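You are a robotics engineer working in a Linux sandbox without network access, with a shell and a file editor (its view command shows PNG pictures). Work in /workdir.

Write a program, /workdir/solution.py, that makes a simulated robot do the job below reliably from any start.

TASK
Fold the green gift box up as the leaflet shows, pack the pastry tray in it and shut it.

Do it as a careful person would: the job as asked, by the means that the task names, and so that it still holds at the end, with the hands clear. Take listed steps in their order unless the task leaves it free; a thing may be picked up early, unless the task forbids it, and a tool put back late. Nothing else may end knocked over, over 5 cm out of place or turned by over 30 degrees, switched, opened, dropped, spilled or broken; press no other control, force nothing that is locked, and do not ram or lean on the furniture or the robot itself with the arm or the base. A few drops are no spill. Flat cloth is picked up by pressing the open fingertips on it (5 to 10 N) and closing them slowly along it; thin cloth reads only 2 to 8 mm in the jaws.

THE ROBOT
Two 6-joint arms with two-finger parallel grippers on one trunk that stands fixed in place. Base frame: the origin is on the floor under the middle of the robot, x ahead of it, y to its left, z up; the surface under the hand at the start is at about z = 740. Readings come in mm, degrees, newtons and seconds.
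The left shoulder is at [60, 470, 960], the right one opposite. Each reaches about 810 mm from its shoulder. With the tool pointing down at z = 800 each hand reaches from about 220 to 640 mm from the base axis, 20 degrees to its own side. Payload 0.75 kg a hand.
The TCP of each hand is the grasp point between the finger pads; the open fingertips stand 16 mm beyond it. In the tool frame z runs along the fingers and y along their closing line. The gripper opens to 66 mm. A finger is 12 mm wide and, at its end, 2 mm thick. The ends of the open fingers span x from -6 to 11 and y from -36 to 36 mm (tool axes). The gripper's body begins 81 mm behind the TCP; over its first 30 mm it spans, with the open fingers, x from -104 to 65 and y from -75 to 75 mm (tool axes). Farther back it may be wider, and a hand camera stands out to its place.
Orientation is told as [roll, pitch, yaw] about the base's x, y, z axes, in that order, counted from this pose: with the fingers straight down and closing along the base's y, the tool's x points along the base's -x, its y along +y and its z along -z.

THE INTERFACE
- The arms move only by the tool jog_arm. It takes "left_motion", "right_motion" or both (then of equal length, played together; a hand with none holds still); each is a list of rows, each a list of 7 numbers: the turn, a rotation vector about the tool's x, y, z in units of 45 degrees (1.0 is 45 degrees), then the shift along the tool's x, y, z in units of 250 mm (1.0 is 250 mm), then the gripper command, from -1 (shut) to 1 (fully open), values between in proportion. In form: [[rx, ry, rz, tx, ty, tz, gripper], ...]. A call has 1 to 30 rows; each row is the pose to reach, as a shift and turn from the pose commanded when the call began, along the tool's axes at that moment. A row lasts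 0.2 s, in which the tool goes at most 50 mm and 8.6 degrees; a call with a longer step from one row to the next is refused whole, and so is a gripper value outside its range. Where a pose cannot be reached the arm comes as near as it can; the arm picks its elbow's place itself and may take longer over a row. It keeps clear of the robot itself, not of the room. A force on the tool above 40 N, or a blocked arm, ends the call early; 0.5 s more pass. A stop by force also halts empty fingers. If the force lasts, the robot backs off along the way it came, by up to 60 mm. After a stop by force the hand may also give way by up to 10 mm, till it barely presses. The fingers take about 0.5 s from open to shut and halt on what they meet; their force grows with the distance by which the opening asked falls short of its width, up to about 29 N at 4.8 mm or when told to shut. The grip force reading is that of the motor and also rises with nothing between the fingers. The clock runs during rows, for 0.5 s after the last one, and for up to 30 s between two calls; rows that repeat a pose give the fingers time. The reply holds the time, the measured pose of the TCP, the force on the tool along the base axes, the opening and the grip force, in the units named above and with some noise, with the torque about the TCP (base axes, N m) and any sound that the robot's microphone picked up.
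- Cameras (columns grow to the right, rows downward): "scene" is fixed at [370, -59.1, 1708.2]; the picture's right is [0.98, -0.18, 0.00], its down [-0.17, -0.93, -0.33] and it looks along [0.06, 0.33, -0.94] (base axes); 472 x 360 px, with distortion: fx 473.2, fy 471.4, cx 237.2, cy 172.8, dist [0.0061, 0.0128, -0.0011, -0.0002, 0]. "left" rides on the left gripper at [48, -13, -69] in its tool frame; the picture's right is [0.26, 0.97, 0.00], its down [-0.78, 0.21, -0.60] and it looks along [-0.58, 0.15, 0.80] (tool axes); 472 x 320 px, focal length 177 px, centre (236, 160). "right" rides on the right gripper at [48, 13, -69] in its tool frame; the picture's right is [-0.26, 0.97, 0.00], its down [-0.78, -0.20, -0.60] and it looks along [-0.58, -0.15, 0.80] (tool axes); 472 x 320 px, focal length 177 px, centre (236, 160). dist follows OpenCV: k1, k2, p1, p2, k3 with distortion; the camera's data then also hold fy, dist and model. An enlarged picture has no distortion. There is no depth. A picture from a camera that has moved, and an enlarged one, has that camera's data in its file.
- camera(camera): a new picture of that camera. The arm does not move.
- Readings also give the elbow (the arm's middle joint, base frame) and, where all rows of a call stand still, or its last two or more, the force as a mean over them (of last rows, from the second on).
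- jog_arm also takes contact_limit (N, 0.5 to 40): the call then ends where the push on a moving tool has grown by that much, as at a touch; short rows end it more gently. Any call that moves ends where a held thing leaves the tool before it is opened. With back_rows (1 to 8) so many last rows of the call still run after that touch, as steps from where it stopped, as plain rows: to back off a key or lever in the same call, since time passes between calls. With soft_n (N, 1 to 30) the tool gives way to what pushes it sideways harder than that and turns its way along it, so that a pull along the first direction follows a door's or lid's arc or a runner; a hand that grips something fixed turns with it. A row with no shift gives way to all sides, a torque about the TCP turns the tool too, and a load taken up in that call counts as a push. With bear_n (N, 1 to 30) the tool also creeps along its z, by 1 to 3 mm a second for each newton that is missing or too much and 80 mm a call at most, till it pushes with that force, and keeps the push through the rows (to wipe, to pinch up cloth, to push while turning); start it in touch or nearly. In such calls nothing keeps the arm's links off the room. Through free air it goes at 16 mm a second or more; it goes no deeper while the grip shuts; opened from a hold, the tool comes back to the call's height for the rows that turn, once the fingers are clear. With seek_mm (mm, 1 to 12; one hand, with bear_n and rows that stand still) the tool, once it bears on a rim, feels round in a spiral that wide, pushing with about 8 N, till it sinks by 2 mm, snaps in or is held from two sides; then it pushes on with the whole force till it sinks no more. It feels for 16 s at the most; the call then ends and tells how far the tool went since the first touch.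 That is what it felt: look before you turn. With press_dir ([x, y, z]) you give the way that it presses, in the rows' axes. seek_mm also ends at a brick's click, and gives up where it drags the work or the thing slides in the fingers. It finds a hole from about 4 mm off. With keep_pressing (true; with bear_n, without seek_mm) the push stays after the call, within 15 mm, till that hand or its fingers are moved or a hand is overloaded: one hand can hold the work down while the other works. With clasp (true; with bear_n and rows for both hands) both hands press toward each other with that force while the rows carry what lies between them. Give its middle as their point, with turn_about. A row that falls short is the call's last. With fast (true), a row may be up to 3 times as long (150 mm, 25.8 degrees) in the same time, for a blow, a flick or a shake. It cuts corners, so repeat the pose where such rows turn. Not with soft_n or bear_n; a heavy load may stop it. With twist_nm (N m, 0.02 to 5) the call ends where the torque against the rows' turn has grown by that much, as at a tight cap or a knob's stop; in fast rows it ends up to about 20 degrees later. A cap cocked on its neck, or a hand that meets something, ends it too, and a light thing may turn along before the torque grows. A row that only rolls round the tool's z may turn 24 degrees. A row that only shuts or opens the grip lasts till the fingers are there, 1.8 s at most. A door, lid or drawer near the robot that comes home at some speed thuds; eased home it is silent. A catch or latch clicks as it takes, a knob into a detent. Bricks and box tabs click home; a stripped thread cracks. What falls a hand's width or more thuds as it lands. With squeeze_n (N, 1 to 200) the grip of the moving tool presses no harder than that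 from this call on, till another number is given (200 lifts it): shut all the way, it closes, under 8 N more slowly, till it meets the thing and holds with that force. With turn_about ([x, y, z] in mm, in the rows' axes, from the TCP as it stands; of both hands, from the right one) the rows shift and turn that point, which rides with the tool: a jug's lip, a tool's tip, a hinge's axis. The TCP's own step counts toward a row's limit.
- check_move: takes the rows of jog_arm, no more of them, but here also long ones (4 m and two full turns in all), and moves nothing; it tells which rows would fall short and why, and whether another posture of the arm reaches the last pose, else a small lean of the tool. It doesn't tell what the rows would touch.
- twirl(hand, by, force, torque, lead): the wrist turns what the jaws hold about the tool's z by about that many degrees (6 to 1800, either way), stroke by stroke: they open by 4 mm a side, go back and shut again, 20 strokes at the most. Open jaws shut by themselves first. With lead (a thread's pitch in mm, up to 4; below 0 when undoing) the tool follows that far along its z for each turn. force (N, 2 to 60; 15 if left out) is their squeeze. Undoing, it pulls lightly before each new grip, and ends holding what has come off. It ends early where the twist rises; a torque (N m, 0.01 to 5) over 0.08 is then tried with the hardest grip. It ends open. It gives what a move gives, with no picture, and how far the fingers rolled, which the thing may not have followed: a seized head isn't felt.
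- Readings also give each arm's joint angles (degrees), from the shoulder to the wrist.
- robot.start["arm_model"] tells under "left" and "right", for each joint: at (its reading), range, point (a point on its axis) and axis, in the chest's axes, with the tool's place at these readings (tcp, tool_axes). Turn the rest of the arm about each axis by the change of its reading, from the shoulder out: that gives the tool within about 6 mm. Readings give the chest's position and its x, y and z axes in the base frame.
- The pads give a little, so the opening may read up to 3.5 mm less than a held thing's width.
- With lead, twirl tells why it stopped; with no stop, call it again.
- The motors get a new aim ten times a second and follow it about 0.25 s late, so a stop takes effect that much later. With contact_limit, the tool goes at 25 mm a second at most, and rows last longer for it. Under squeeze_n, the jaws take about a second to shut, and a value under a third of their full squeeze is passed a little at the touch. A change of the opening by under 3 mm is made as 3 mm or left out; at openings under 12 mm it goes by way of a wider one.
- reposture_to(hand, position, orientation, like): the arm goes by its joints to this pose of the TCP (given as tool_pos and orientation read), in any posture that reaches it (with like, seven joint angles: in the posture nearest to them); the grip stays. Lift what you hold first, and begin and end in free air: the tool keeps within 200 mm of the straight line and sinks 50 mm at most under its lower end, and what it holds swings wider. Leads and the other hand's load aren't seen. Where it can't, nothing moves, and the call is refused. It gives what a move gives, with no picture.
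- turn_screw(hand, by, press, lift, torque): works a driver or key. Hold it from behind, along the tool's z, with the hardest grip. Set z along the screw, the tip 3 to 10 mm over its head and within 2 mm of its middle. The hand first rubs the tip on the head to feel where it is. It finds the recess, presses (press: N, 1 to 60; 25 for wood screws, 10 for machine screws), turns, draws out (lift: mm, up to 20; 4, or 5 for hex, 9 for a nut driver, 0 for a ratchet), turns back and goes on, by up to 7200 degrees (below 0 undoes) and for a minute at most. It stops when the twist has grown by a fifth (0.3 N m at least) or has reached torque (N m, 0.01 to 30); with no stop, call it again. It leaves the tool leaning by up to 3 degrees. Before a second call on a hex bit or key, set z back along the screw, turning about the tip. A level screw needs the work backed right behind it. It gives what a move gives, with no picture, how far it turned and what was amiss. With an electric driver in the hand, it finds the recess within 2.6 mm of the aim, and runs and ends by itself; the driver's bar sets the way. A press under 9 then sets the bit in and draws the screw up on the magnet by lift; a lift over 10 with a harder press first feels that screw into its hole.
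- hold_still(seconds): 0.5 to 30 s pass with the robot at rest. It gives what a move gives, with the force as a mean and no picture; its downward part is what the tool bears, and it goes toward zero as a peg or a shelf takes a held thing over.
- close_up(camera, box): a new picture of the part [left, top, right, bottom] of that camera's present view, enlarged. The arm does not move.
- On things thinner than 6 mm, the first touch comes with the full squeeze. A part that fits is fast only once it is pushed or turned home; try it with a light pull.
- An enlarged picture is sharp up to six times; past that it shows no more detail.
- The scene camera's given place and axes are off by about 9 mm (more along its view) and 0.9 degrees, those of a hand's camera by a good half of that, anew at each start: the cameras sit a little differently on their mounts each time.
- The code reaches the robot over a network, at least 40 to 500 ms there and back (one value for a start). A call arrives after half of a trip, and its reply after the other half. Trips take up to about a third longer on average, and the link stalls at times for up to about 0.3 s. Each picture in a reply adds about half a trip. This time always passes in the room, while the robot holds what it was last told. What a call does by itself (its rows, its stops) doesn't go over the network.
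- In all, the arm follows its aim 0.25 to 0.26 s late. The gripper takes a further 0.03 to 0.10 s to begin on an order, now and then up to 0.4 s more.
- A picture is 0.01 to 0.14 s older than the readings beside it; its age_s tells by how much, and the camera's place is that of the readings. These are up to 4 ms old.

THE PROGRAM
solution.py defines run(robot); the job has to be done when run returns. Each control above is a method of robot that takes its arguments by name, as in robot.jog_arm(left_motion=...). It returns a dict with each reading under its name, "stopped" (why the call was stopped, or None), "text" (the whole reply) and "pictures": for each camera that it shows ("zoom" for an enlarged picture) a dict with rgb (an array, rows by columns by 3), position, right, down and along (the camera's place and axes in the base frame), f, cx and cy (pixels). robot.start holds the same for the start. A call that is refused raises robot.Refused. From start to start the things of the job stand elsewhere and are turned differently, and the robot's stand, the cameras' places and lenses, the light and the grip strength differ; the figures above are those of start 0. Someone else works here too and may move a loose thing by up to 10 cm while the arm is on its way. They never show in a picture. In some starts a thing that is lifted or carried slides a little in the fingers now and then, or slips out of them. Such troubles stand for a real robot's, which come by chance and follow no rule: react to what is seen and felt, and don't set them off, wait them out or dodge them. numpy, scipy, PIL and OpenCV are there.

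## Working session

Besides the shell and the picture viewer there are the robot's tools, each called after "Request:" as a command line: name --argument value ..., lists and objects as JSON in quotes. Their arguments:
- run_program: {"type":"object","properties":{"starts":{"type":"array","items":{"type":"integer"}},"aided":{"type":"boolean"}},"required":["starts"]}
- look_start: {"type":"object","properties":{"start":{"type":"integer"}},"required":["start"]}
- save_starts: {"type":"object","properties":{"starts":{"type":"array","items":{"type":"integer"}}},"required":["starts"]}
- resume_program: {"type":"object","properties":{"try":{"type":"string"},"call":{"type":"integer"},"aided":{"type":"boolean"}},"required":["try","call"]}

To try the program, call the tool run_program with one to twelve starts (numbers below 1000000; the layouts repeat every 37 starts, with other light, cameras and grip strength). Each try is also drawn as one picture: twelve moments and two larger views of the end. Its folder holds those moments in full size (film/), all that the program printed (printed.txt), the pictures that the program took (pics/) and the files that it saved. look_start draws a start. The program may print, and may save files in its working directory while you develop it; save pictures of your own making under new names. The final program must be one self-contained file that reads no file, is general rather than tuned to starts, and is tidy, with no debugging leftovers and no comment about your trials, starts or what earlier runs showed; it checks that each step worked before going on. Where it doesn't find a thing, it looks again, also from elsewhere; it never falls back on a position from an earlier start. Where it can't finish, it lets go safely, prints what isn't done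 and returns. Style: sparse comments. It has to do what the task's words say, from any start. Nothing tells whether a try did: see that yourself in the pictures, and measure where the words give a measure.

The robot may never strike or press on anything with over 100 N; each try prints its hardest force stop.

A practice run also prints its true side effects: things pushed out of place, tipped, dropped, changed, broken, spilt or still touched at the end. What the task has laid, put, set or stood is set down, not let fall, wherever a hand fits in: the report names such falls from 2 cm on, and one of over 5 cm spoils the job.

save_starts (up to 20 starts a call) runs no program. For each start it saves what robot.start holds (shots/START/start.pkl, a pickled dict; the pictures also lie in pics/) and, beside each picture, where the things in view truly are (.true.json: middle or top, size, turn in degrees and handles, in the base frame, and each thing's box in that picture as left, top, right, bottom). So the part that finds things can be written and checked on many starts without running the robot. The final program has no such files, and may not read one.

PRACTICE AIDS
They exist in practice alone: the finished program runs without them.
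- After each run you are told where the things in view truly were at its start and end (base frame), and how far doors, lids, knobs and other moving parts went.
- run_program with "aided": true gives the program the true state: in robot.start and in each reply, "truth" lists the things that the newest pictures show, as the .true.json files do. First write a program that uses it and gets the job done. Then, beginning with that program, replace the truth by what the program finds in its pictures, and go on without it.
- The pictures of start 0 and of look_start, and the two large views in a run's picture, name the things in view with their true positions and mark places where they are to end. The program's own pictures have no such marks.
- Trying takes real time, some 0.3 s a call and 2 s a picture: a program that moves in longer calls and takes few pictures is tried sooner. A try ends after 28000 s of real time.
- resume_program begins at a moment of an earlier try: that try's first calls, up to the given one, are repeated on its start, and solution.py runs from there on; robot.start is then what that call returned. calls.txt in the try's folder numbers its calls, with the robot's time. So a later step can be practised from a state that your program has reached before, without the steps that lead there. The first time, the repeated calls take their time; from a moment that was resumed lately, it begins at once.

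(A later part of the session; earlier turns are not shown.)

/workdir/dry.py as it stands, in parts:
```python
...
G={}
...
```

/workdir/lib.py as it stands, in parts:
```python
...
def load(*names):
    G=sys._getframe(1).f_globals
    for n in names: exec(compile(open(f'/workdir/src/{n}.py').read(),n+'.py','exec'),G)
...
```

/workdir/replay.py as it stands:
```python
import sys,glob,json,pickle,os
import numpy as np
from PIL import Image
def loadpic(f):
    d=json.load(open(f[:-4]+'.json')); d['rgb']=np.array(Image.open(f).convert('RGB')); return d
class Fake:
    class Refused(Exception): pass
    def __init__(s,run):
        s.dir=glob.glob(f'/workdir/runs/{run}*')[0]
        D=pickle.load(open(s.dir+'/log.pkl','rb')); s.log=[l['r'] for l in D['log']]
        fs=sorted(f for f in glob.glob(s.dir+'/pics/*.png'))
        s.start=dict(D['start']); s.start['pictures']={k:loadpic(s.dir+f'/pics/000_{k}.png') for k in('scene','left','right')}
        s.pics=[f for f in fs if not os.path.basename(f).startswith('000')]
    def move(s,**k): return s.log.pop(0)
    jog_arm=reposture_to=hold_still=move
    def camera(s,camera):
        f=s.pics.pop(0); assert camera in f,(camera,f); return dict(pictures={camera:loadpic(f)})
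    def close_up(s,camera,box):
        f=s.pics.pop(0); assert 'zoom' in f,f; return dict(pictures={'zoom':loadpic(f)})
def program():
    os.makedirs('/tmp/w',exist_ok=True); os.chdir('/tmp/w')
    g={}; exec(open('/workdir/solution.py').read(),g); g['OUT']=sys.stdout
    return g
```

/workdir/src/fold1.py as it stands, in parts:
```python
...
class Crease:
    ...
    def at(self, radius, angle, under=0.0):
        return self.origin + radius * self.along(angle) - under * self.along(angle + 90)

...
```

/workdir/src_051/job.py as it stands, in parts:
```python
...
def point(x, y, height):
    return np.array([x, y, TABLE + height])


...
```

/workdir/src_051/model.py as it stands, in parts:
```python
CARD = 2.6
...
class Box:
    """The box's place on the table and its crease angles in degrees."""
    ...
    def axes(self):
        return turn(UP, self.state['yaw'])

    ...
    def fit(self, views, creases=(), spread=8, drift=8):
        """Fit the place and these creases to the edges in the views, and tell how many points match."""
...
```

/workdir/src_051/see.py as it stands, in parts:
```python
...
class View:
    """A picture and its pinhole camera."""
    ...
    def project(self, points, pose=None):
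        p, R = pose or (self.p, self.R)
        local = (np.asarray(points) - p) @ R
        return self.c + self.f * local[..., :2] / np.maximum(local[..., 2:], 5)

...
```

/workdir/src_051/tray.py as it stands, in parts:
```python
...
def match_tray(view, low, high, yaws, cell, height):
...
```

Request:
run_program --starts '[46,65,69,71,73,42]' --aided true

```text
start 46: the program ran to its end; ended at 619 s after 362 calls; force stops 1, the hardest at 40 N; side effects: none; picture: runs/052_start46/film.png
truly, at the start (base frame, mm): green gift box middle [243.0, 219.0, 741.0], turned -94.0 degrees; pastry tray middle [486.0, -86.0, 754.0], turned -147.0 degrees; green gift box inside top [247.0, 219.0, 743.0], turned -94.0 degrees; green gift box left inner wall middle [255.0, 396.0, 741.0], turned to -0.0 degrees (shut 90.0, open 0.0); green gift box left wall top middle [253.0, 366.0, 741.0], turned to -0.0 degrees (shut 90.0, open 0.0); green gift box left back ear middle [328.0, 321.0, 741.0], turned to 0.0 degrees (shut 90.0, open 0.0); green gift box left lid wing middle [406.0, 306.0, 741.0], turned to 0.0 degrees (shut 90.0, open 0.0); green gift box left outer wall middle [251.0, 335.0, 741.0], turned to -0.0 degrees (shut 90.0, open 0.0); green gift box left front ear middle [173.0, 331.0, 741.0], turned to -0.0 degrees (shut 90.0, open 0.0); green gift box back wall middle [322.0, 214.0, 741.0], turned to -0.0 degrees (shut 90.0, open 0.0); green gift box lid middle [400.0, 209.0, 741.0], turned to -0.0 degrees (shut 90.0, open 0.0); leaflet middle [660.0, 272.0, 873.0], turned -87.0 degrees; green gift box tuck flap middle [473.0, 205.0, 741.0], turned to -0.0 degrees (shut 90.0, open 0.0); nougat tin middle [730.0, -350.0, 770.0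], turned -115.0 degrees; green gift box front wall middle [165.0, 224.0, 741.0], turned to 0.0 degrees (shut 90.0, open 0.0)
truly, at the end (base frame, mm): green gift box middle [386.0, -5.0, 741.0], turned 88.0 degrees; leaflet middle [660.0, 272.0, 873.0], turned -87.0 degrees; green gift box left wall top middle [383.0, -90.0, 796.0], turned to 93.1 degrees (shut 90.0, open 0.0); green gift box right wall top middle [390.0, 80.0, 796.0], turned to 94.1 degrees (shut 90.0, open 0.0); green gift box left outer wall middle [383.0, -94.0, 769.0], turned to 89.5 degrees (shut 90.0, open 0.0); green gift box right outer wall middle [390.0, 83.0, 769.0], turned to 89.5 degrees (shut 90.0, open 0.0); green gift box left inner wall middle [384.0, -87.0, 769.0], turned to 86.1 degrees (shut 90.0, open 0.0); green gift box left lid wing middle [383.0, -81.0, 775.0], turned to 93.5 degrees (shut 90.0, open 0.0); green gift box right inner wall middle [389.0, 76.0, 769.0], turned to 85.2 degrees (shut 90.0, open 0.0); green gift box right lid wing middle [389.0, 71.0, 775.0], turned to 91.8 degrees (shut 90.0, open 0.0)
truly, parts that move: green gift box left inner wall turns from 90 (shut) to 0 (open) degrees: -0 at the start, -0 to 107.4 on the way, 86.1 at the end; green gift box left wall top turns from 90 (shut) to 0 (open) degrees: -0 at the start, -0 to 94.9 on the way, 93.1 at the end; green gift box left back ear turns from 90 (shut) to 0 (open) degrees: 0 at the start, -70.9 to 90 on the way, 89.4 at the end; green gift box left lid wing turns from 90 (shut) to 0 (open) degrees: 0 at the start, 0 to 159.3 on the way, 93.5 at the end; green gift box left outer wall turns from 90 (shut) to 0 (open) degrees: -0 at the start, -0 to 90.4 on the way, 89.5 at the end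; green gift box left front ear turns from 90 (shut) to 0 (open) degrees: -0 at the start, -54.7 to 158 on the way, 89.4 at the end; green gift box back wall turns from 90 (shut) to 0 (open) degrees: -0 at the start, -0 to 160.3 on the way, 91.2 at the end; green gift box lid turns from 90 (shut) to 0 (open) degrees: -0 at the start, -91.3 to 90.3 on the way, 90.3 at the end
Trying again: stopped in row 28 (right hand): the force on the tool passed its limit at 40 N (the readings are from after the stop); the commanded pose is now the measured one

start 65: the program ran to its end; ended at 623 s after 321 calls; force stops 0; side effects: none; picture: runs/052_start65/film.png
truly, at the start (base frame, mm): green gift box middle [439.0, 219.0, 741.0], turned -59.0 degrees; pastry tray middle [509.0, -134.0, 754.0], turned -32.0 degrees; green gift box inside top [443.0, 221.0, 743.0], turned -59.0 degrees; green gift box left back ear middle [449.0, 351.0, 741.0], turned to 0.0 degrees (shut 90.0, open 0.0); green gift box left outer wall middle [379.0, 318.0, 741.0], turned to -0.0 degrees (shut 90.0, open 0.0); green gift box back wall middle [507.0, 260.0, 741.0], turned to -0.0 degrees (shut 90.0, open 0.0); green gift box left lid wing middle [523.0, 383.0, 741.0], turned to 0.0 degrees (shut 90.0, open 0.0); green gift box left wall top middle [363.0, 344.0, 741.0], turned to -0.0 degrees (shut 90.0, open 0.0); green gift box left inner wall middle [347.0, 369.0, 741.0], turned to -0.0 degrees (shut 90.0, open 0.0); green gift box lid middle [573.0, 300.0, 741.0], turned to -0.0 degrees (shut 90.0, open 0.0); green gift box left front ear middle [317.0, 270.0, 741.0], turned to -0.0 degrees (shut 90.0, open 0.0); green gift box front wall middle [372.0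, 178.0, 741.0], turned to 0.0 degrees (shut 90.0, open 0.0); green gift box tuck flap middle [636.0, 339.0, 741.0], turned to -0.0 degrees (shut 90.0, open 0.0); green gift box right back ear middle [561.0, 168.0, 741.0], turned to 0.0 degrees (shut 90.0, open 0.0); green gift box right lid wing middle [624.0, 218.0, 741.0], turned to 0.0 degrees (shut 90.0, open 0.0); green gift box right outer wall middle [500.0, 120.0, 741.0], turned to -0.0 degrees (shut 90.0, open 0.0)
truly, at the end (base frame, mm): green gift box middle [391.0, 2.0, 741.0], turned 90.0 degrees; green gift box right wall top middle [391.0, 88.0, 796.0], turned to 94.8 degrees (shut 90.0, open 0.0); green gift box left wall top middle [392.0, -83.0, 796.0], turned to 94.0 degrees (shut 90.0, open 0.0); green gift box right outer wall middle [391.0, 91.0, 769.0], turned to 89.5 degrees (shut 90.0, open 0.0); green gift box left outer wall middle [392.0, -86.0, 769.0], turned to 89.5 degrees (shut 90.0, open 0.0); green gift box left back ear middle [364.0, -83.0, 767.0], turned to 89.4 degrees (shut 90.0, open 0.0); green gift box right inner wall middle [391.0, 84.0, 769.0], turned to 84.4 degrees (shut 90.0, open 0.0); green gift box right lid wing middle [390.0, 79.0, 774.0], turned to 90.6 degrees (shut 90.0, open 0.0); green gift box left inner wall middle [392.0, -79.0, 769.0], turned to 85.2 degrees (shut 90.0, open 0.0); green gift box left lid wing middle [391.0, -74.0, 774.0], turned to 90.1 degrees (shut 90.0, open 0.0)
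truly, parts that move: green gift box left back ear turns from 90 (shut) to 0 (open) degrees: 0 at the start, -72.7 to 90 on the way, 89.4 at the end; green gift box left outer wall turns from 90 (shut) to 0 (open) degrees: -0 at the start, -0.1 to 90.4 on the way, 89.5 at the end; green gift box back wall turns from 90 (shut) to 0 (open) degrees: -0 at the start, -0 to 160.8 on the way, 91.2 at the end; green gift box left lid wing turns from 90 (shut) to 0 (open) degrees: 0 at the start, 0 to 153.2 on the way, 90.1 at the end; green gift box left wall top turns from 90 (shut) to 0 (open) degrees: -0 at the start, -0.1 to 95 on the way, 94 at the end; green gift box left inner wall turns from 90 (shut) to 0 (open) degrees: -0 at the start, -0.2 to 106.8 on the way, 85.2 at the end; green gift box lid turns from 90 (shut) to 0 (open) degrees: -0 at the start, -92.8 to 91.3 on the way, 91.3 at the end; green gift box left front ear turns from 90 (shut) to 0 (open) degrees: -0 at the start, -60.5 to 159.5 on the way, 89.4 at the end

start 69: the program ran to its end; ended at 612 s after 341 calls; force stops 1, the hardest at 40 N; side effects: none; picture: runs/052_start69/film.png
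truly, at the start (base frame, mm): green gift box middle [279.0, 143.0, 741.0], turned -112.0 degrees; pastry tray middle [356.0, -93.0, 754.0], turned -111.0 degrees; green gift box inside top [283.0, 141.0, 743.0], turned -112.0 degrees; green gift box right lid wing middle [389.0, -6.0, 741.0], turned to 0.0 degrees (shut 90.0, open 0.0); green gift box right back ear middle [311.0, 14.0, 741.0], turned to 0.0 degrees (shut 90.0, open 0.0); green gift box right inner wall middle [213.0, -21.0, 741.0], turned to -0.0 degrees (shut 90.0, open 0.0); green gift box right wall top middle [224.0, 6.0, 741.0], turned to -0.0 degrees (shut 90.0, open 0.0); green gift box right outer wall middle [236.0, 35.0, 741.0], turned to -0.0 degrees (shut 90.0, open 0.0); green gift box left inner wall middle [345.0, 307.0, 741.0], turned to -0.0 degrees (shut 90.0, open 0.0); green gift box left wall top middle [334.0, 279.0, 741.0], turned to -0.0 degrees (shut 90.0, open 0.0); green gift box left outer wall middle [322.0, 250.0, 741.0], turned to -0.0 degrees (shut 90.0, open 0.0); green gift box lid middle [424.0, 84.0, 741.0], turned to -0.0 degrees (shut 90.0, open 0.0); green gift box back wall middle [352.0, 113.0, 741.0], turned to -0.0 degrees (shut 90.0, open 0.0); green gift box left front ear middle [247.0, 271.0, 741.0], turned to -0.0 degrees (shut 90.0, open 0.0); green gift box tuck flap middle [493.0, 57.0, 741.0], turned to -0.0 degrees (shut 90.0, open 0.0); green gift box left back ear middle [391.0, 213.0, 741.0], turned to 0.0 degrees (shut 90.0, open 0.0)
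truly, at the end (base frame, mm): green gift box middle [392.0, 8.0, 741.0], turned 86.0 degrees; leaflet middle [657.0, 366.0, 873.0], turned -76.0 degrees; green gift box right wall top middle [398.0, 93.0, 796.0], turned to 94.1 degrees (shut 90.0, open 0.0); green gift box right back ear middle [370.0, 95.0, 767.0], turned to 89.4 degrees (shut 90.0, open 0.0); green gift box left wall top middle [386.0, -77.0, 796.0], turned to 93.1 degrees (shut 90.0, open 0.0); green gift box right outer wall middle [398.0, 97.0, 769.0], turned to 89.5 degrees (shut 90.0, open 0.0); green gift box right inner wall middle [398.0, 90.0, 769.0], turned to 85.2 degrees (shut 90.0, open 0.0); green gift box right lid wing middle [397.0, 85.0, 774.0], turned to 91.7 degrees (shut 90.0, open 0.0); green gift box left outer wall middle [386.0, -80.0, 769.0], turned to 89.5 degrees (shut 90.0, open 0.0); green gift box left inner wall middle [387.0, -73.0, 769.0], turned to 86.2 degrees (shut 90.0, open 0.0); green gift box left lid wing middle [386.0, -68.0, 774.0], turned to 92.1 degrees (shut 90.0, open 0.0)
truly, parts that move: green gift box right lid wing turns from 90 (shut) to 0 (open) degrees: 0 at the start, 0 to 156.1 on the way, 91.7 at the end; green gift box right back ear turns from 90 (shut) to 0 (open) degrees: 0 at the start, -71.9 to 90.1 on the way, 89.4 at the end; green gift box right inner wall turns from 90 (shut) to 0 (open) degrees: -0 at the start, -0 to 100.8 on the way, 85.2 at the end; green gift box right wall top turns from 90 (shut) to 0 (open) degrees: -0 at the start, -0.2 to 99.2 on the way, 94.1 at the end; green gift box right outer wall turns from 90 (shut) to 0 (open) degrees: -0 at the start, -0 to 90.5 on the way, 89.5 at the end; green gift box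 left inner wall turns from 90 (shut) to 0 (open) degrees: -0 at the start, -0.2 to 109.7 on the way, 86.2 at the end; green gift box left wall top turns from 90 (shut) to 0 (open) degrees: -0 at the start, -0.2 to 97 on the way, 93.1 at the end; green gift box left outer wall turns from 90 (shut) to 0 (open) degrees: -0 at the start, -0.1 to 90.4 on the way, 89.5 at the end
Trying again: stopped in row 24 (right hand): the force on the tool passed its limit at 40 N (the readings are from after the stop); the commanded pose is now the measured one

start 71: the program ran to its end; ended at 1204 s after 711 calls; force stops 1, the hardest at 40 N; side effects: gazelle horns was dropped, not set down; pastry tray was let fall 8 cm into its place; picture: runs/052_start71/film.png
truly, at the start (base frame, mm): green gift box middle [396.0, 278.0, 741.0], turned -109.0 degrees; pastry tray middle [426.0, -73.0, 754.0], turned -142.0 degrees; green gift box inside top [400.0, 276.0, 743.0], turned -109.0 degrees; green gift box left front ear middle [357.0, 404.0, 741.0], turned to -0.0 degrees (shut 90.0, open 0.0); green gift box left inner wall middle [453.0, 445.0, 741.0], turned to -0.0 degrees (shut 90.0, open 0.0); green gift box left wall top middle [443.0, 417.0, 741.0], turned to -0.0 degrees (shut 90.0, open 0.0); green gift box left outer wall middle [433.0, 387.0, 741.0], turned to -0.0 degrees (shut 90.0, open 0.0); green gift box front wall middle [321.0, 303.0, 741.0], turned to 0.0 degrees (shut 90.0, open 0.0); green gift box left back ear middle [504.0, 354.0, 741.0], turned to 0.0 degrees (shut 90.0, open 0.0); green gift box back wall middle [471.0, 252.0, 741.0], turned to -0.0 degrees (shut 90.0, open 0.0); green gift box left lid wing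 middle [576.0, 318.0, 741.0], turned to 0.0 degrees (shut 90.0, open 0.0); green gift box right outer wall middle [358.0, 168.0, 741.0], turned to -0.0 degrees (shut 90.0, open 0.0); green gift box lid middle [544.0, 227.0, 741.0], turned to -0.0 degrees (shut 90.0, open 0.0); green gift box right back ear middle [434.0, 151.0, 741.0], turned to 0.0 degrees (shut 90.0, open 0.0); green gift box right wall top middle [348.0, 139.0, 741.0], turned to -0.0 degrees (shut 90.0, open 0.0)
truly, at the end (base frame, mm): green gift box middle [385.0, -2.0, 742.0], turned 90.0 degrees; pastry tray middle [379.0, 153.0, 754.0], turned -90.0 degrees; green gift box inside top [381.0, -2.0, 743.0], turned 90.0 degrees; green gift box right lid wing middle [292.0, 95.0, 827.0], turned to 0.4 degrees (shut 90.0, open 0.0); green gift box left lid wing middle [293.0, -99.0, 827.0], turned to 0.3 degrees (shut 90.0, open 0.0); green gift box right wall top middle [384.0, 83.0, 796.0], turned to 94.9 degrees (shut 90.0, open 0.0); green gift box left wall top middle [385.0, -87.0, 797.0], turned to 83.9 degrees (shut 90.0, open 0.0); green gift box right outer wall middle [384.0, 87.0, 769.0], turned to 89.5 degrees (shut 90.0, open 0.0); green gift box left outer wall middle [385.0, -90.0, 769.0], turned to 89.5 degrees (shut 90.0, open 0.0); green gift box left back ear middle [355.0, -87.0, 768.0], turned to 89.4 degrees (shut 90.0, open 0.0); green gift box left inner wall middle [385.0, -83.0, 771.0], turned to 95.3 degrees (shut 90.0, open 0.0); green gift box left front ear middle [414.0, -87.0, 768.0], turned to 89.4 degrees (shut 90.0, open 0.0)
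truly, parts that move: green gift box left front ear turns from 90 (shut) to 0 (open) degrees: -0 at the start, -52.2 to 156.9 on the way, 89.4 at the end; green gift box left inner wall turns from 90 (shut) to 0 (open) degrees: -0 at the start, -0.1 to 110.3 on the way, 95.3 at the end; green gift box left wall top turns from 90 (shut) to 0 (open) degrees: -0 at the start, -0.1 to 90.3 on the way, 83.9 at the end; green gift box left outer wall turns from 90 (shut) to 0 (open) degrees: -0 at the start, -0 to 90.4 on the way, 89.5 at the end; green gift box front wall turns from 90 (shut) to 0 (open) degrees: 0 at the start, 0 to 153 on the way, 89.5 at the end; green gift box left back ear turns from 90 (shut) to 0 (open) degrees: 0 at the start, -75.1 to 90 on the way, 89.4 at the end; green gift box back wall turns from 90 (shut) to 0 (open) degrees: -0 at the start, -0.1 to 161.5 on the way, 89.3 at the end; green gift box left lid wing turns from 90 (shut) to 0 (open) degrees: 0 at the start, 0 to 0.4 on the way, 0.3 at the end
Trying again: stopped in row 26 (right hand): the force on the tool passed its limit at 40 N (the readings are from after the stop); the commanded pose is now the measured one
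Trying again: the box is not as it was expected
Trying again: the box could not be brought between the hands
Trying again: the box could not be brought between the hands
Trying again: the tray does not lie in the box
Trying again: the box is not as it was expected
Trying again: the tray is not in sight
Trying again: the tray is not in sight
Trying again: the tray is not in sight
Trying again: the tray is not in sight
Trying again: the tray is not in sight

start 73: the program ran to its end; ended at 694 s after 351 calls; force stops 1, the hardest at 40 N; side effects: none; picture: runs/052_start73/film.png
truly, at the start (base frame, mm): green gift box middle [260.0, 96.0, 741.0], turned -91.0 degrees; pastry tray middle [406.0, -191.0, 754.0], turned -135.0 degrees; green gift box inside top [264.0, 96.0, 743.0], turned -91.0 degrees; green gift box left back ear middle [339.0, 202.0, 741.0], turned to 0.0 degrees (shut 90.0, open 0.0); green gift box left lid wing middle [418.0, 191.0, 741.0], turned to 0.0 degrees (shut 90.0, open 0.0); green gift box right back ear middle [336.0, -12.0, 741.0], turned to 0.0 degrees (shut 90.0, open 0.0); green gift box right lid wing middle [416.0, -3.0, 741.0], turned to 0.0 degrees (shut 90.0, open 0.0); green gift box right inner wall middle [258.0, -81.0, 741.0], turned to -0.0 degrees (shut 90.0, open 0.0); green gift box left outer wall middle [262.0, 212.0, 741.0], turned to -0.0 degrees (shut 90.0, open 0.0); green gift box back wall middle [339.0, 95.0, 741.0], turned to -0.0 degrees (shut 90.0, open 0.0); green gift box right wall top middle [258.0, -51.0, 741.0], turned to -0.0 degrees (shut 90.0, open 0.0); green gift box left wall top middle [262.0, 243.0, 741.0], turned to -0.0 degrees (shut 90.0, open 0.0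); green gift box lid middle [417.0, 94.0, 741.0], turned to -0.0 degrees (shut 90.0, open 0.0); green gift box left inner wall middle [262.0, 273.0, 741.0], turned to -0.0 degrees (shut 90.0, open 0.0); green gift box right outer wall middle [259.0, -20.0, 741.0], turned to -0.0 degrees (shut 90.0, open 0.0); green gift box tuck flap middle [490.0, 93.0, 741.0], turned to -0.0 degrees (shut 90.0, open 0.0)
truly, at the end (base frame, mm): green gift box middle [381.0, 0.0, 741.0], turned 89.0 degrees; green gift box left wall top middle [379.0, -85.0, 796.0], turned to 93.6 degrees (shut 90.0, open 0.0); green gift box right wall top middle [383.0, 85.0, 796.0], turned to 94.1 degrees (shut 90.0, open 0.0); green gift box left outer wall middle [379.0, -89.0, 769.0], turned to 89.5 degrees (shut 90.0, open 0.0); green gift box left back ear middle [351.0, -85.0, 767.0], turned to 89.4 degrees (shut 90.0, open 0.0); green gift box right outer wall middle [383.0, 88.0, 769.0], turned to 89.5 degrees (shut 90.0, open 0.0); green gift box left inner wall middle [380.0, -82.0, 769.0], turned to 85.6 degrees (shut 90.0, open 0.0); green gift box left lid wing middle [379.0, -76.0, 774.0], turned to 93.2 degrees (shut 90.0, open 0.0); green gift box right inner wall middle [383.0, 81.0, 769.0], turned to 85.1 degrees (shut 90.0, open 0.0); green gift box right lid wing middle [382.0, 76.0, 774.0], turned to 93.5 degrees (shut 90.0, open 0.0)
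truly, parts that move: green gift box left back ear turns from 90 (shut) to 0 (open) degrees: 0 at the start, -70 to 152.6 on the way, 89.4 at the end; green gift box left lid wing turns from 90 (shut) to 0 (open) degrees: 0 at the start, 0 to 159 on the way, 93.2 at the end; green gift box right back ear turns from 90 (shut) to 0 (open) degrees: 0 at the start, -70 to 89.9 on the way, 89.4 at the end; green gift box right lid wing turns from 90 (shut) to 0 (open) degrees: 0 at the start, 0 to 158.8 on the way, 93.5 at the end; green gift box right inner wall turns from 90 (shut) to 0 (open) degrees: -0 at the start, -0 to 107.9 on the way, 85.1 at the end; green gift box left outer wall turns from 90 (shut) to 0 (open) degrees: -0 at the start, -0.1 to 90.4 on the way, 89.5 at the end; green gift box back wall turns from 90 (shut) to 0 (open) degrees: -0 at the start, -0 to 160 on the way, 91.2 at the end; green gift box right wall top turns from 90 (shut) to 0 (open) degrees: -0 at the start, -0.2 to 99.2 on the way, 94.1 at the end
Trying again: stopped in row 29 (right hand): the force on the tool passed its limit at 40 N (the readings are from after the stop); the commanded pose is now the measured one

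start 42: the program ran to its end; ended at 770 s after 404 calls; force stops 2, the hardest at 40 N; side effects: none; picture: runs/052_start42/film.png
truly, at the start (base frame, mm): green gift box middle [323.0, 24.0, 741.0], turned -82.0 degrees; pastry tray middle [472.0, -222.0, 754.0], turned -6.0 degrees; green gift box inside top [327.0, 25.0, 743.0], turned -82.0 degrees; green gift box left outer wall middle [306.0, 139.0, 741.0], turned to -0.0 degrees (shut 90.0, open 0.0); green gift box left back ear middle [384.0, 142.0, 741.0], turned to 0.0 degrees (shut 90.0, open 0.0); green gift box right inner wall middle [348.0, -151.0, 741.0], turned to -0.0 degrees (shut 90.0, open 0.0); green gift box left wall top middle [302.0, 170.0, 741.0], turned to -0.0 degrees (shut 90.0, open 0.0); green gift box back wall middle [401.0, 36.0, 741.0], turned to -0.0 degrees (shut 90.0, open 0.0); green gift box right wall top middle [344.0, -121.0, 741.0], turned to -0.0 degrees (shut 90.0, open 0.0); green gift box left front ear middle [230.0, 119.0, 741.0], turned to -0.0 degrees (shut 90.0, open 0.0); green gift box left inner wall middle [297.0, 199.0, 741.0], turned to -0.0 degrees (shut 90.0, open 0.0); green gift box front wall middle [245.0, 13.0, 741.0], turned to 0.0 degrees (shut 90.0, open 0.0); green gift box right outer wall middle [339.0, -90.0, 741.0], turned to -0.0 degrees (shut 90.0, open 0.0); green gift box left lid wing middle [464.0, 143.0, 741.0], turned to 0.0 degrees (shut 90.0, open 0.0); green gift box lid middle [477.0, 47.0, 741.0], turned to -0.0 degrees (shut 90.0, open 0.0); green gift box right back ear middle [415.0, -71.0, 741.0], turned to 0.0 degrees (shut 90.0, open 0.0)
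truly, at the end (base frame, mm): green gift box middle [404.0, 7.0, 741.0], turned 91.0 degrees; green gift box right wall top middle [403.0, 93.0, 796.0], turned to 93.9 degrees (shut 90.0, open 0.0); green gift box right outer wall middle [403.0, 96.0, 769.0], turned to 89.5 degrees (shut 90.0, open 0.0); green gift box left wall top middle [405.0, -78.0, 796.0], turned to 93.6 degrees (shut 90.0, open 0.0); green gift box right inner wall middle [403.0, 89.0, 769.0], turned to 85.4 degrees (shut 90.0, open 0.0); green gift box right lid wing middle [402.0, 84.0, 774.0], turned to 89.6 degrees (shut 90.0, open 0.0); green gift box left outer wall middle [405.0, -81.0, 769.0], turned to 89.5 degrees (shut 90.0, open 0.0); green gift box left inner wall middle [405.0, -74.0, 769.0], turned to 85.6 degrees (shut 90.0, open 0.0); green gift box left lid wing middle [404.0, -70.0, 774.0], turned to 89.8 degrees (shut 90.0, open 0.0)
truly, parts that move: green gift box left outer wall turns from 90 (shut) to 0 (open) degrees: -0 at the start, -0 to 90.4 on the way, 89.5 at the end; green gift box left back ear turns from 90 (shut) to 0 (open) degrees: 0 at the start, -71.6 to 90.8 on the way, 89.5 at the end; green gift box right inner wall turns from 90 (shut) to 0 (open) degrees: -0 at the start, -0.1 to 109.8 on the way, 85.4 at the end; green gift box left wall top turns from 90 (shut) to 0 (open) degrees: -0 at the start, -0.1 to 95 on the way, 93.6 at the end; green gift box back wall turns from 90 (shut) to 0 (open) degrees: -0 at the start, -0 to 160.5 on the way, 91.3 at the end; green gift box right wall top turns from 90 (shut) to 0 (open) degrees: -0 at the start, -0.1 to 99.3 on the way, 93.9 at the end; green gift box left front ear turns from 90 (shut) to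 0 (open) degrees: -0 at the start, -48.5 to 157 on the way, 89.4 at the end; green gift box left inner wall turns from 90 (shut) to 0 (open) degrees: -0 at the start, -0.1 to 106.5 on the way, 85.6 at the end
Trying again: stopped in row 18 (right hand): the force on the tool passed its limit at 40 N (the readings are from after the stop); the commanded pose is now the measured one
Trying again: stopped in row 15 (right hand): the force on the tool passed its limit at 40 N (the readings are from after the stop); the commanded pose is now the measured one
```

```bash
cd /workdir && ./sm 6
```

```text
052_start42: [2 stopped in row 18 (right hand): the force on the tool passed] [2 stopped in row 15 (right hand): the force on the tool passed] DONE
052_start46: [2 stopped in row 28 (right hand): the force on the tool passed] DONE
052_start65: DONE
052_start69: [2 stopped in row 24 (right hand): the force on the tool passed] DONE
052_start71: [2 stopped in row 26 (right hand): the force on the tool passed] [5 the box is not as it was expected] [5 the box could not be brought between the hands] [5 the box could not be brought between the hands] [10 the tray does not lie in the box] [10 the box is not as it was expected] [10 the tray is not in sight] [10 the tray is not in sight] [10 the tray is not in sight] [10 the tray is not in sight] [10 the tray is not in sight] GAVE UP
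052_start73: [2 stopped in row 29 (right hand): the force on the tool passed] DONE
```

```bash
cd /workdir && for r in 052_start42 052_start73; do ./lg $r | awk '/## 2/,/## 3/' | grep -v "survey\|misfit\|FAILED" | cut -c1-170; done; python3 - <<'E'
import pickle,numpy as np
for run in ['052_start42','052_start73','052_start69','052_start46']:
    D=pickle.load(open(f'/workdir/runs/{run}/log.pkl','rb'))
    print(run); L=D['log']
    for k,l in enumerate(L):
        if l['r']['stopped']:
            for r in (L[k-1]['r'],l['r']): print(r['time'],r['right_tool_pos'],r['right_orientation'],r['right_wrist_force'],r['right_joint angles'],r['left_tool_pos'],(r['stopped'] or '')[:18])
E
```

```text
## 2 lay the blank out t=45
 44 located | 323,24 y8 | est 317,25 y7 
 49 look 359 0.90 | 323,24 y8 | est 317,25 y7 
 60 slid l[9 143 3] e[-1 1 1 ] F[7 -2 6] w0 r[201 -47 -0] e[-4 -2 -4] F[-14 -13 11] w0 | 277,2 y55 
 66 located | 277,2 y55 | est 272,3 y54 
 71 look 359 0.90 | 277,2 y55 | est 272,3 y54 
 !! stopped in row 18 (right hand): the force on the tool passed its limit at 40 N (the readin []
 95 located | 291,2 y66 | est 286,3 y65 
 95 located | 291,2 y66 | est 286,3 y65 
101 look 361 0.93 | 291,2 y66 | est 286,3 y65 
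 !! stopped in row 15 (right hand): the force on the tool passed its limit at 40 N (the readin []
125 located | 310,0 y73 | est 304,1 y72 
125 located | 310,0 y73 | est 304,1 y72 
131 look 391 0.95 | 310,0 y73 | est 304,1 y72 
140 slid l[164 42 3] e[3 -2 0] F[9 3 13] w0 r[70 -211 -0] e[-3 -0 -4] F[-16 8 10] w0 | 321,-6 y78 
146 located | 321,-9 y78 | est 315,-7 y77 
150 look 427 0.95 | 321,-9 y78 | est 315,-7 y77 
158 slid l[171 43 3] e[2 -0 1 ] F[0 -6 4] w0 r[61 -203 2] e[-0 1 -2 ] F[-14 9 10] w0 | 336,-5 y84 
165 located | 336,-5 y84 | est 331,-4 y83 
169 look 424 0.94 | 336,-5 y84 | est 331,-3 y83 
177 slid l[170 40 3] e[2 -0 0] F[5 2 17] w0 r[32 -192 2] e[-3 1 -2 ] F[-15 10 10] w0 | 343,-5 y86 
183 located | 343,-5 y86 | est 338,-3 y85 
188 look 404 0.95 | 343,-5 y86 | est 337,-3 y85 
196 slid l[170 40 3] e[2 -1 0] F[2 -2 13] w0 r[24 -185 2] e[-2 3 -2] F[-13 11 12] w0 | 348,-4 y87 
202 located | 348,-4 y87 | est 342,-2 y87 
## 3 raise the front wall t=221
## 2 lay the blank out t=45
 44 located | 260,96 y-1 | est 264,95 y-0 
 49 look 289 0.84 | 260,96 y-1 | est 264,95 y-0 
 57 slid l[64 -96 2] e[0 -1 -0 ] F[-6 11 9] w0 | 290,12 y1 
 62 located | 290,11 y1 | est 294,10 y0 
 68 look 406 0.86 | 290,11 y1 | est 294,9 y0 
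 !! stopped in row 29 (right hand): the force on the tool passed its limit at 40 N (the readin []
 95 located | 295,1 y66 | est 299,0 y65 
 95 located | 295,1 y66 | est 299,0 y65 
101 look 351 0.92 | 295,1 y66 | est 299,0 y65 
110 slid l[152 70 3] e[1 -0 0] F[2 -9 3] w0 r[95 -193 5] e[-0 -0 0] F[7 -6 5] w0 | 329,-2 y87 
116 located | 328,-2 y87 | est 332,-3 y86 
## 3 raise the front wall t=135
052_start42
75.7 [416.6, -85.5, 757.8] [10.7, -4.8, 4.1] [-4.6, -4.1, 8.3] [45.3, 43.5, 0.0, 84.1, 7.4, 41.9, 35.6] [341.9, 166.3, 757.3] 
80.0 [517.3, -6.2, 756.9] [24.3, -12.6, 3.3] [-5.8, -5.5, 1.4] [41.9, 61.3, 0.0, 51.6, 16.7, 43.5, 26.1] [320.4, 174.8, 757.6] stopped in row 18 
106.3 [446.4, -56.9, 757.4] [10.5, -4.6, 4.1] [-7.9, -7.7, 9.0] [45.2, 50.8, 0.0, 69.3, 6.4, 49.7, 36.9] [322.4, 175.3, 757.3] 
110.0 [516.8, -3.6, 757.3] [24.1, -13.0, 3.0] [-7.9, -6.5, 1.5] [42.3, 61.5, 0.0, 51.2, 15.8, 43.3, 27.2] [319.4, 174.7, 757.6] stopped in row 15 
052_start73
73.3 [291.2, -159.4, 756.6] [8.1, -1.9, 7.8] [-2.6, -0.8, 13.4] [50.9, 27.3, 0.0, 117.6, 9.7, 28.7, 34.6] [463.4, 64.4, 756.2] 
79.9 [499.4, -11.9, 751.8] [18.2, -8.1, 6.2] [-3.1, -3.2, 0.7] [43.1, 62.7, 0.0, 47.7, 12.3, 52.8, 29.5] [310.5, 183.8, 757.8] stopped in row 29 
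052_start69
65.6 [333.2, -109.3, 761.4] [10.7, 3.7, -4.7] [-3.2, -1.3, 14.3] [48.8, 34.8, 0.0, 101.0, 14.9, 38.7, 42.6] [466.6, 20.2, 758.9] 
71.0 [462.8, 17.1, 761.3] [22.2, 0.0, -3.1] [2.0, 2.5, -0.5] [45.9, 61.5, 0.0, 48.9, 18.0, 53.8, 40.3] [351.0, 189.9, 761.2] stopped in row 24 
052_start46
63.1 [285.3, -161.0, 758.5] [8.9, 2.2, -1.9] [-3.3, 2.3, 15.2] [50.1, 26.9, 0.0, 117.9, 14.4, 30.3, 40.0] [456.0, 49.5, 759.5] 
69.3 [502.6, -36.2, 756.8] [17.8, -0.6, -0.6] [-4.7, -3.9, 0.1] [40.3, 62.4, 0.0, 47.0, 15.2, 59.3, 34.2] [318.0, 177.5, 761.3] stopped in row 28 
```

```bash
cd /workdir && TRAY=1 ./lg 052_start71 | awk '/## 5/,/## 6/' | sed -E 's/ tray [-0-9]+,[-0-9]+,[0-9]+ y[-0-9]+( t[0-9]+)?//' | cut -c1-200 | head -24;  TRAY=1 ./lg 052_start71 | awk '/## 10/,/GAVE/' | sed -E 's/ [LR][tioFB]e?=-?[0-9]+//g' | cut -c1-200 | head -40
```

```text
## 5 fold the right ears t=235
238 look 251 0.88 | 360,17 y87 RFe=-24 LFe=-26 LBe=-40 F=78 B=91 lid=-44 tuck=2 | est 359,18 y86 F=82 lid=-45 tuck=4 LFe=-26 LBe=-38 RFe=-29 RBe=-41
246 turned r[-56 -74 42 ] e[2 0 6 ] F[-12 11 3] w0 | box 437,42,759 y99 t18 Rt=4 Ri=4 Ro=7 RFe=-13 RBe=-40 LFe=-5 LBe=-40 F=64 lid=-45
253 located | box 428,29,744 y100 t3 RBe=-40 LFe=-15 LBe=-40 B=86 lid=-47 tuck=2 | est 430,24 y99 F=82 lid=-45 tuck=4 LFe=-26 LBe=-38 RFe=-29 RBe=-41
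257 look 130 0.54 | box 428,29,744 y100 t3 Ro=2 RFe=-20 RBe=-40 LFe=-15 LBe=-40 F=72 B=86 lid=-47 | est 429,28 y100 F=79 lid=-45 tuck=4 LFe=-27 LBe=-38 RFe=-28 RBe=-41
 ** FAILED the box is not as it was expected
266 located | box 428,29,744 y100 t3 RBe=-40 LFe=-15 LBe=-40 B=86 lid=-47 tuck=2 | est 430,24 y99 F=79 lid=-45 tuck=4 LFe=-27 LBe=-38 RFe=-28 RBe=-41
271 look 372 0.74 | box 428,29,744 y100 t3 Rt=2 Ro=2 RFe=-20 RBe=-40 LFe=-15 LBe=-40 F=72 B=86 lid=-47 tuck=2 | est 429,33 y99 F=62 B=73 lid=-34 LFe=-27 LBe=-30 RFe=-25 RBe=-38
281 look 169 0.58 | box 428,29,744 y100 t3 Ro=2 RFe=-20 LFe=-15 LBe=-40 F=72 B=86 lid=-47 tuck=2 | est 429,32 y100 F=65 B=74 lid=-33 LFe=-27 LBe=-32 RFe=-25 RBe=-38
288 turned r[-75 8 40] e[0 -3 4] F[-9 12 2] w0 | 426,6 y106 RFe=-20 RBe=-40 LFe=-15 LBe=-40 F=72 B=84 lid=-47 tuck=2
294 located | 426,3 y107 RBe=-40 LBe=-40 F=72 B=84 lid=-47 tuck=2 | est 426,5 y106 F=65 B=74 lid=-33 LFe=-27 LBe=-32 RFe=-25 RBe=-38
298 look 319 0.81 | 426,3 y107 RFe=-20 LFe=-15 LBe=-40 F=72 B=84 lid=-47 tuck=2 | est 426,6 y106 F=73 B=74 lid=-33 LFe=-25 LBe=-32 RFe=-23 RBe=-37
306 turned r[-52 5 42] e[-1 -4 6] F[-6 9 4] w0 | box 431,46,753 y118 t12 RFe=-10 LFe=-6 LBe=-40 F=60 B=83 lid=-48 tuck=2
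312 located | 423,39 y117 RFe=-19 RBe=-40 LBe=-40 F=72 B=82 lid=-48 tuck=2 | est 423,41 y116 F=73 B=74 lid=-33 LFe=-25 LBe=-32 RFe=-23 RBe=-37
317 look 282 0.72 | 423,39 y117 RFe=-19 LFe=-15 LBe=-40 F=72 B=82 lid=-48 tuck=2 | est 423,42 y116 F=73 B=74 lid=-33 LFe=-25 LBe=-32 RFe=-23 RBe=-37
324 turned r[-81 30 41 ] e[0 -1 5 ] F[-6 14 1] w0 | 436,23 y124 RFe=-19 LFe=-15 LBe=-40 F=72 B=82 lid=-48 tuck=2
330 located | 445,20 y128 RFe=-19 RBe=-40 LBe=-40 F=72 B=82 lid=-49 tuck=2 | est 444,22 y127 F=73 B=74 lid=-33 LFe=-25 LBe=-32 RFe=-23 RBe=-37
335 look 299 0.83 | 445,20 y128 RFe=-19 LFe=-15 LBe=-40 F=72 B=82 lid=-49 tuck=2 | est 444,23 y127 F=74 B=74 lid=-35 tuck=-4 LFe=-21 LBe=-32 RFe=-22 RBe=-37
342 turned r[-47 52 34] e[-1 0 -1] F[3 -15 -4] w0 | 447,19 y128 RFe=-19 LFe=-15 LBe=-40 F=72 B=81 lid=-49 tuck=2
348 located | 448,19 y128 RFe=-19 RBe=-40 LBe=-40 F=72 B=81 lid=-49 tuck=2 | est 447,21 y128 F=74 B=74 lid=-35 tuck=-4 LFe=-21 LBe=-32 RFe=-22 RBe=-37
352 look 253 0.82 | 448,19 y128 RFe=-19 LFe=-15 LBe=-40 F=72 B=81 lid=-49 tuck=2 | est 447,21 y128 F=74 B=74 lid=-35 tuck=-4 LFe=-21 LBe=-32 RFe=-22 RBe=-37
359 turned r[-47 54 37] e[-4 0 1] F[0 -3 -2] w0 | box 419,50,759 y124 t19 RFe=-9 LFe=-5 LBe=-40 F=59 B=81 lid=-49 tuck=2
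364 located | 408,43 y125 RFe=-18 RBe=-39 LBe=-40 F=72 B=80 lid=-50 tuck=2 | est 408,45 y124 F=74 B=74 lid=-35 tuck=-4 LFe=-21 LBe=-32 RFe=-22 RBe=-37
368 look 252 0.74 | 408,43 y125 RFe=-18 LFe=-14 LBe=-40 F=72 B=80 lid=-50 tuck=2 | est 407,46 y124 F=74 B=74 lid=-35 tuck=-4 LFe=-21 LBe=-32 RFe=-22 RBe=-37
## 10 pack the tray t=939
 tray [482 -328 271] 0.8100198
 tray [482 -329 271] 0.82283354
951 at tray r[-92 323 17] e[-1 0 2] F[-1 1 4] w66 | 383,-14 y181 tray 483,-333,754 y-89 t0 lid=-51 tuck=2
954 gripped r[-91 323 16] e[-1 0 1] F[-2 0 5] w55 | 383,-14 y181 tray 484,-333,754 y-89 t0 lid=-51 tuck=2
960 look 170 0.67 | 383,-14 y181 tray 382,-13,835 y-88 t1 lid=-51 | est 382,-11 y181 F=92 lid=-52 tuck=2
 tray [378 -9 272 ] 0.62559813
960 over box -0 r[3 -1 94] e[1 1 5] F[9 14 -1] w55 | 383,-14 y181 tray 382,-13,835 y-88 t1 lid=-51
964 set down r[3 -0 19] e[0 -0 2] F[0 -1 2] w55 | 383,-14 y181 tray 382,-14,760 y-89 t1 lid=-51 tuck=2
972 look 208 0.96 | 382,-14 y182 tray 381,-15,757 y-89 t0 lid=-51 tuck=2 | est 381,-11 y181 F=92 lid=-52 tuck=3
 tray [381 -36 273 ] 0.50280476
 ** FAILED the tray does not lie in the box
982 located | 382,-14 y182 tray 381,-15,757 y-89 t0 lid=-51 tuck=2 | est 381,-11 y181 F=92 lid=-52 tuck=3
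987 look 470 0.95 | 382,-14 y182 tray 381,-15,757 y-89 t0 lid=-51 tuck=2 | est 381,-10 y181 F=93 lid=-52 tuck=2
 tray [381 -35 272 ] 0.56076527
 tray [380 -39 272] 0.486898
 tray [378 -10 272] 0.65444255
 tray [377 -11 271] 0.6063101
1006 at tray r[2 -0 20] e[-0 0 5] F[-1 -1 3] w63 | 382,-14 y182 tray 381,-15,757 y-89 t0 lid=-51
1008 gripped r[4 1 17] e[1 1 2] F[6 9 3] w55 | 382,-14 y182 tray 380,-15,757 y-88 t0 lid=-51
1014 look 19 0.01 | 389,-190 y181 tray 383,-14,836 y-89 t1 lid=-52 tuck=2 | est 384,-10 y180 F=93 lid=-55 tuck=2
 ** FAILED the box is not as it was expected
1024 located | 389,-190 y181 tray 383,-14,754 y-89 t0 lid=-52 tuck=2 | est 387,-188 y181 F=93 lid=-55 tuck=2
1029 look 588 0.92 | 389,-190 y181 tray 383,-14,754 y-89 t0 lid=-52 tuck=2 | est 387,-185 y181 F=93 lid=-51
 tray [382 -10 272] 0.483559
1045 look 258 0.94 | 389,-190 y181 tray 383,-14,754 y-89 t0 lid=-52 | est 387,-185 y181 F=93 lid=-51
1053 turned r[-48 -139 42] e[-2 0 6] F[11 13 1] w2 | box 385,-2,746 y180 t1 tray 379,153,754 y-90 lid=-52
1059 located | 385,-2 y180 tray 379,153,754 y-90 t0 | est 384,1 y179 F=93 lid=-51
 tray [377 109 270] 0.35963967
 tray [491 -502 270] 0.31630448
 tray [513 -456 179] 0.3472406
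 tray [404 -459 179] 0.3607688
 ** FAILED the tray is not in sight
1081 located | 385,-2 y180 tray 379,153,754 y-90 t0 | est 384,1 y179 F=93 lid=-51
1086 look 506 0.88 | 385,-2 y180 tray 379,153,754 y-90 t0 lid=-52 tuck=2 | est 384,7 y180 F=94 B=87 lid=-46
 tray [375 109 266] 0.41886088
 tray [491 -501 269] 0.31219038
 tray [514 -457 180] 0.35459453
 tray [404 -459 179] 0.37839824
 ** FAILED the tray is not in sight
```

```bash
cd /workdir && cat > t14.py <<'E'
from t8 import *
from PIL import Image
import json
from replay import loadpic
G['out']=lambda *a:None
tiles=[]
for r in sorted(glob.glob('runs/05[012]*')):
    V=pickle.load(open(r+'/views.pkl','rb'))
    D=[d for d in V if d['names']==['lid','tuck'] and len(d['views'])==1 and not d['scans']]
    if not D: continue
    d=D[0]; v=View(d['views'][0]); box=Box(0,0,0); box.state.update(d['state']); box.fit([v],['lid','tuck'])
    m=box.at(4,0,CARD+14); yaws=box.state['yaw']+np.r_[np.arange(84,97,2),np.arange(264,277,2)]
    s=r[5:]
    for off in -46,-23,0,23,46:
        c=(m+off*box.axes()[:,1])[:2]
        sc,p=match_tray(v,c-[14,8],c+[14,8],yaws,1.5,m[2]); s+='  %.2f(%d,%d)'%(sc,*((point(*p[:2],0)-box.at(0,0,0))@box.axes())[:2])
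    print(s)
    c=v.project(m).astype(int); tiles.append(np.pad(v.rgb.astype(np.uint8),((100,100),(100,100),(0,0)))[c[1]:c[1]+200,c[0]-40:c[0]+240])
while len(tiles)%5: tiles.append(tiles[0]*0)
Image.fromarray(np.vstack([np.hstack(tiles[i:i+5]) for i in range(0,len(tiles),5)])).save('v/a.png')
E
python3 t14.py; grep -h "turned" runs/05[012]*/log.txt | grep -o " w[0-9]*" | sort | uniq -c; grep -h -A1 "slid.* r\[" runs/051*/log.txt | grep -v "^--" | sed -E 's/ tray [-0-9]+,[-0-9]+,[0-9]+ y[-0-9]+( t[0-9]+)?//; s/  +/ /g' | grep slid | cut -c1-170
```

```text
050_start14  0.48(1,-47)  0.55(1,-24)  0.63(1,-1)  0.53(1,21)  0.42(1,44)
050_start23  0.43(4,-45)  0.50(2,-22)  0.60(3,-1)  0.49(2,23)  0.45(1,46)
050_start9  0.51(0,-45)  0.58(0,-22)  0.62(0,0)  0.55(-1,23)  0.49(-1,46)
051_start16  0.41(1,-46)  0.50(1,-23)  0.59(1,0)  0.51(0,22)  0.46(0,45)
051_start20  0.43(4,-47)  0.51(4,-22)  0.60(4,0)  0.50(4,23)  0.43(4,44)
051_start22  0.47(4,-45)  0.53(4,-21)  0.63(4,1)  0.51(4,24)  0.41(4,46)
051_start24  0.42(4,-45)  0.50(2,-22)  0.58(1,0)  0.49(1,23)  0.43(1,46)
052_start42  0.46(3,-45)  0.52(4,-22)  0.61(4,1)  0.51(6,23)  0.44(6,46)
052_start46  0.42(1,-46)  0.50(0,-23)  0.60(0,0)  0.51(-1,22)  0.46(-1,45)
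052_start65  0.41(2,-45)  0.48(3,-24)  0.60(1,-1)  0.50(1,21)  0.40(0,46)
052_start69  0.45(6,-46)  0.53(4,-23)  0.62(3,-1)  0.53(3,21)  0.46(1,44)
052_start71  0.43(3,-43)  0.48(3,-20)  0.52(1,2)  0.50(1,25)  0.41(0,48)
052_start73  0.45(1,-45)  0.52(1,-22)  0.62(1,0)  0.52(1,23)  0.42(3,46)
     26  w0
     19  w2
      1  w3
 65.4 slid l[-28.1 145.6 1.9] e[-3.9 1.1 -1.7] F[11 1 0] w0 r[145.7 8.9 5.4] e[-0.9 3.3 2.5] F[ -6 -15 9] w0 | box 341,13,742 y28 t0 
 81.8 slid l[ 35.1 154.7 4.3] e[-0.4 3.4 1.4] F[ 6 -6 6] w0 r[156.2 -97.1 7.1] e[ 1.7 -5.8 2.6] F[-14 -8 11] w0 | box 346,3,742 y83 t0 
 96.6 slid l[155.7 62.9 4.4] e[ 1.9 -0.2 1.4] F[-1 -8 2] w0 r[ 22.5 -174. 7. ] e[-1.9 0.1 2.5] F[-13 8 12] w0 | box 351,-2,742 y90 t0 
 70.0 slid l[ 38.4 159.9 3.8] e[-2.8 2.5 0.8] F[ 6 -4 3] w0 r[189.5 -68.7 2. ] e[-2.3 -1.8 -2.5] F[-14 -8 9] w0 | box 328,-3,742 y80 t0 RBe=1
 86.2 slid l[159.8 54.1 3.6] e[1.9 0.5 0.7] F[-2 -7 3] w0 r[ 38.4 -188.6 2. ] e[-2. 1.2 -2.5] F[-14 10 9] w0 | box 346,-7,742 y90 t0 RBe=1
 79.3 slid l[ -4.6 156.3 3.2] e[-1.5 1.9 0.2] F[ 8 -4 5] w0 r[202.7 -28. 5.3] e[ 2.3 -4.8 0.8] F[-11 -12 10] w0 | box 349,4,742 y76 t0 RBe=1
 98.4 slid l[155.2 63.7 3.4] e[1.3 1. 0.4] F[ 1 -7 3] w0 r[ 47.5 -187.8 5.3] e[-2.1 -1.2 0.8] F[-16 8 12] w0 | box 366,0,742 y89 t0 RBe=1
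 84.2 slid l[ 40.9 117.2 2.7] e[ 0.3 4.1 -0.2] F[ 6 -3 4] w0 r[ 136.5 -104.1 3.4] e[ 1. -4. -0.2] F[-13 -9 9] w0 | box 334,18,742 y74 t0 Rt=1
100.6 slid l[136.9 76.5 2.6] e[ 1.1 3. -0.4] F[ 0 -6 2] w0 r[ 39.2 -180.6 4.4] e[-2.6 -0.8 -0.1] F[-15 7 10] w0 | box 347,4,742 y89 t0 
```

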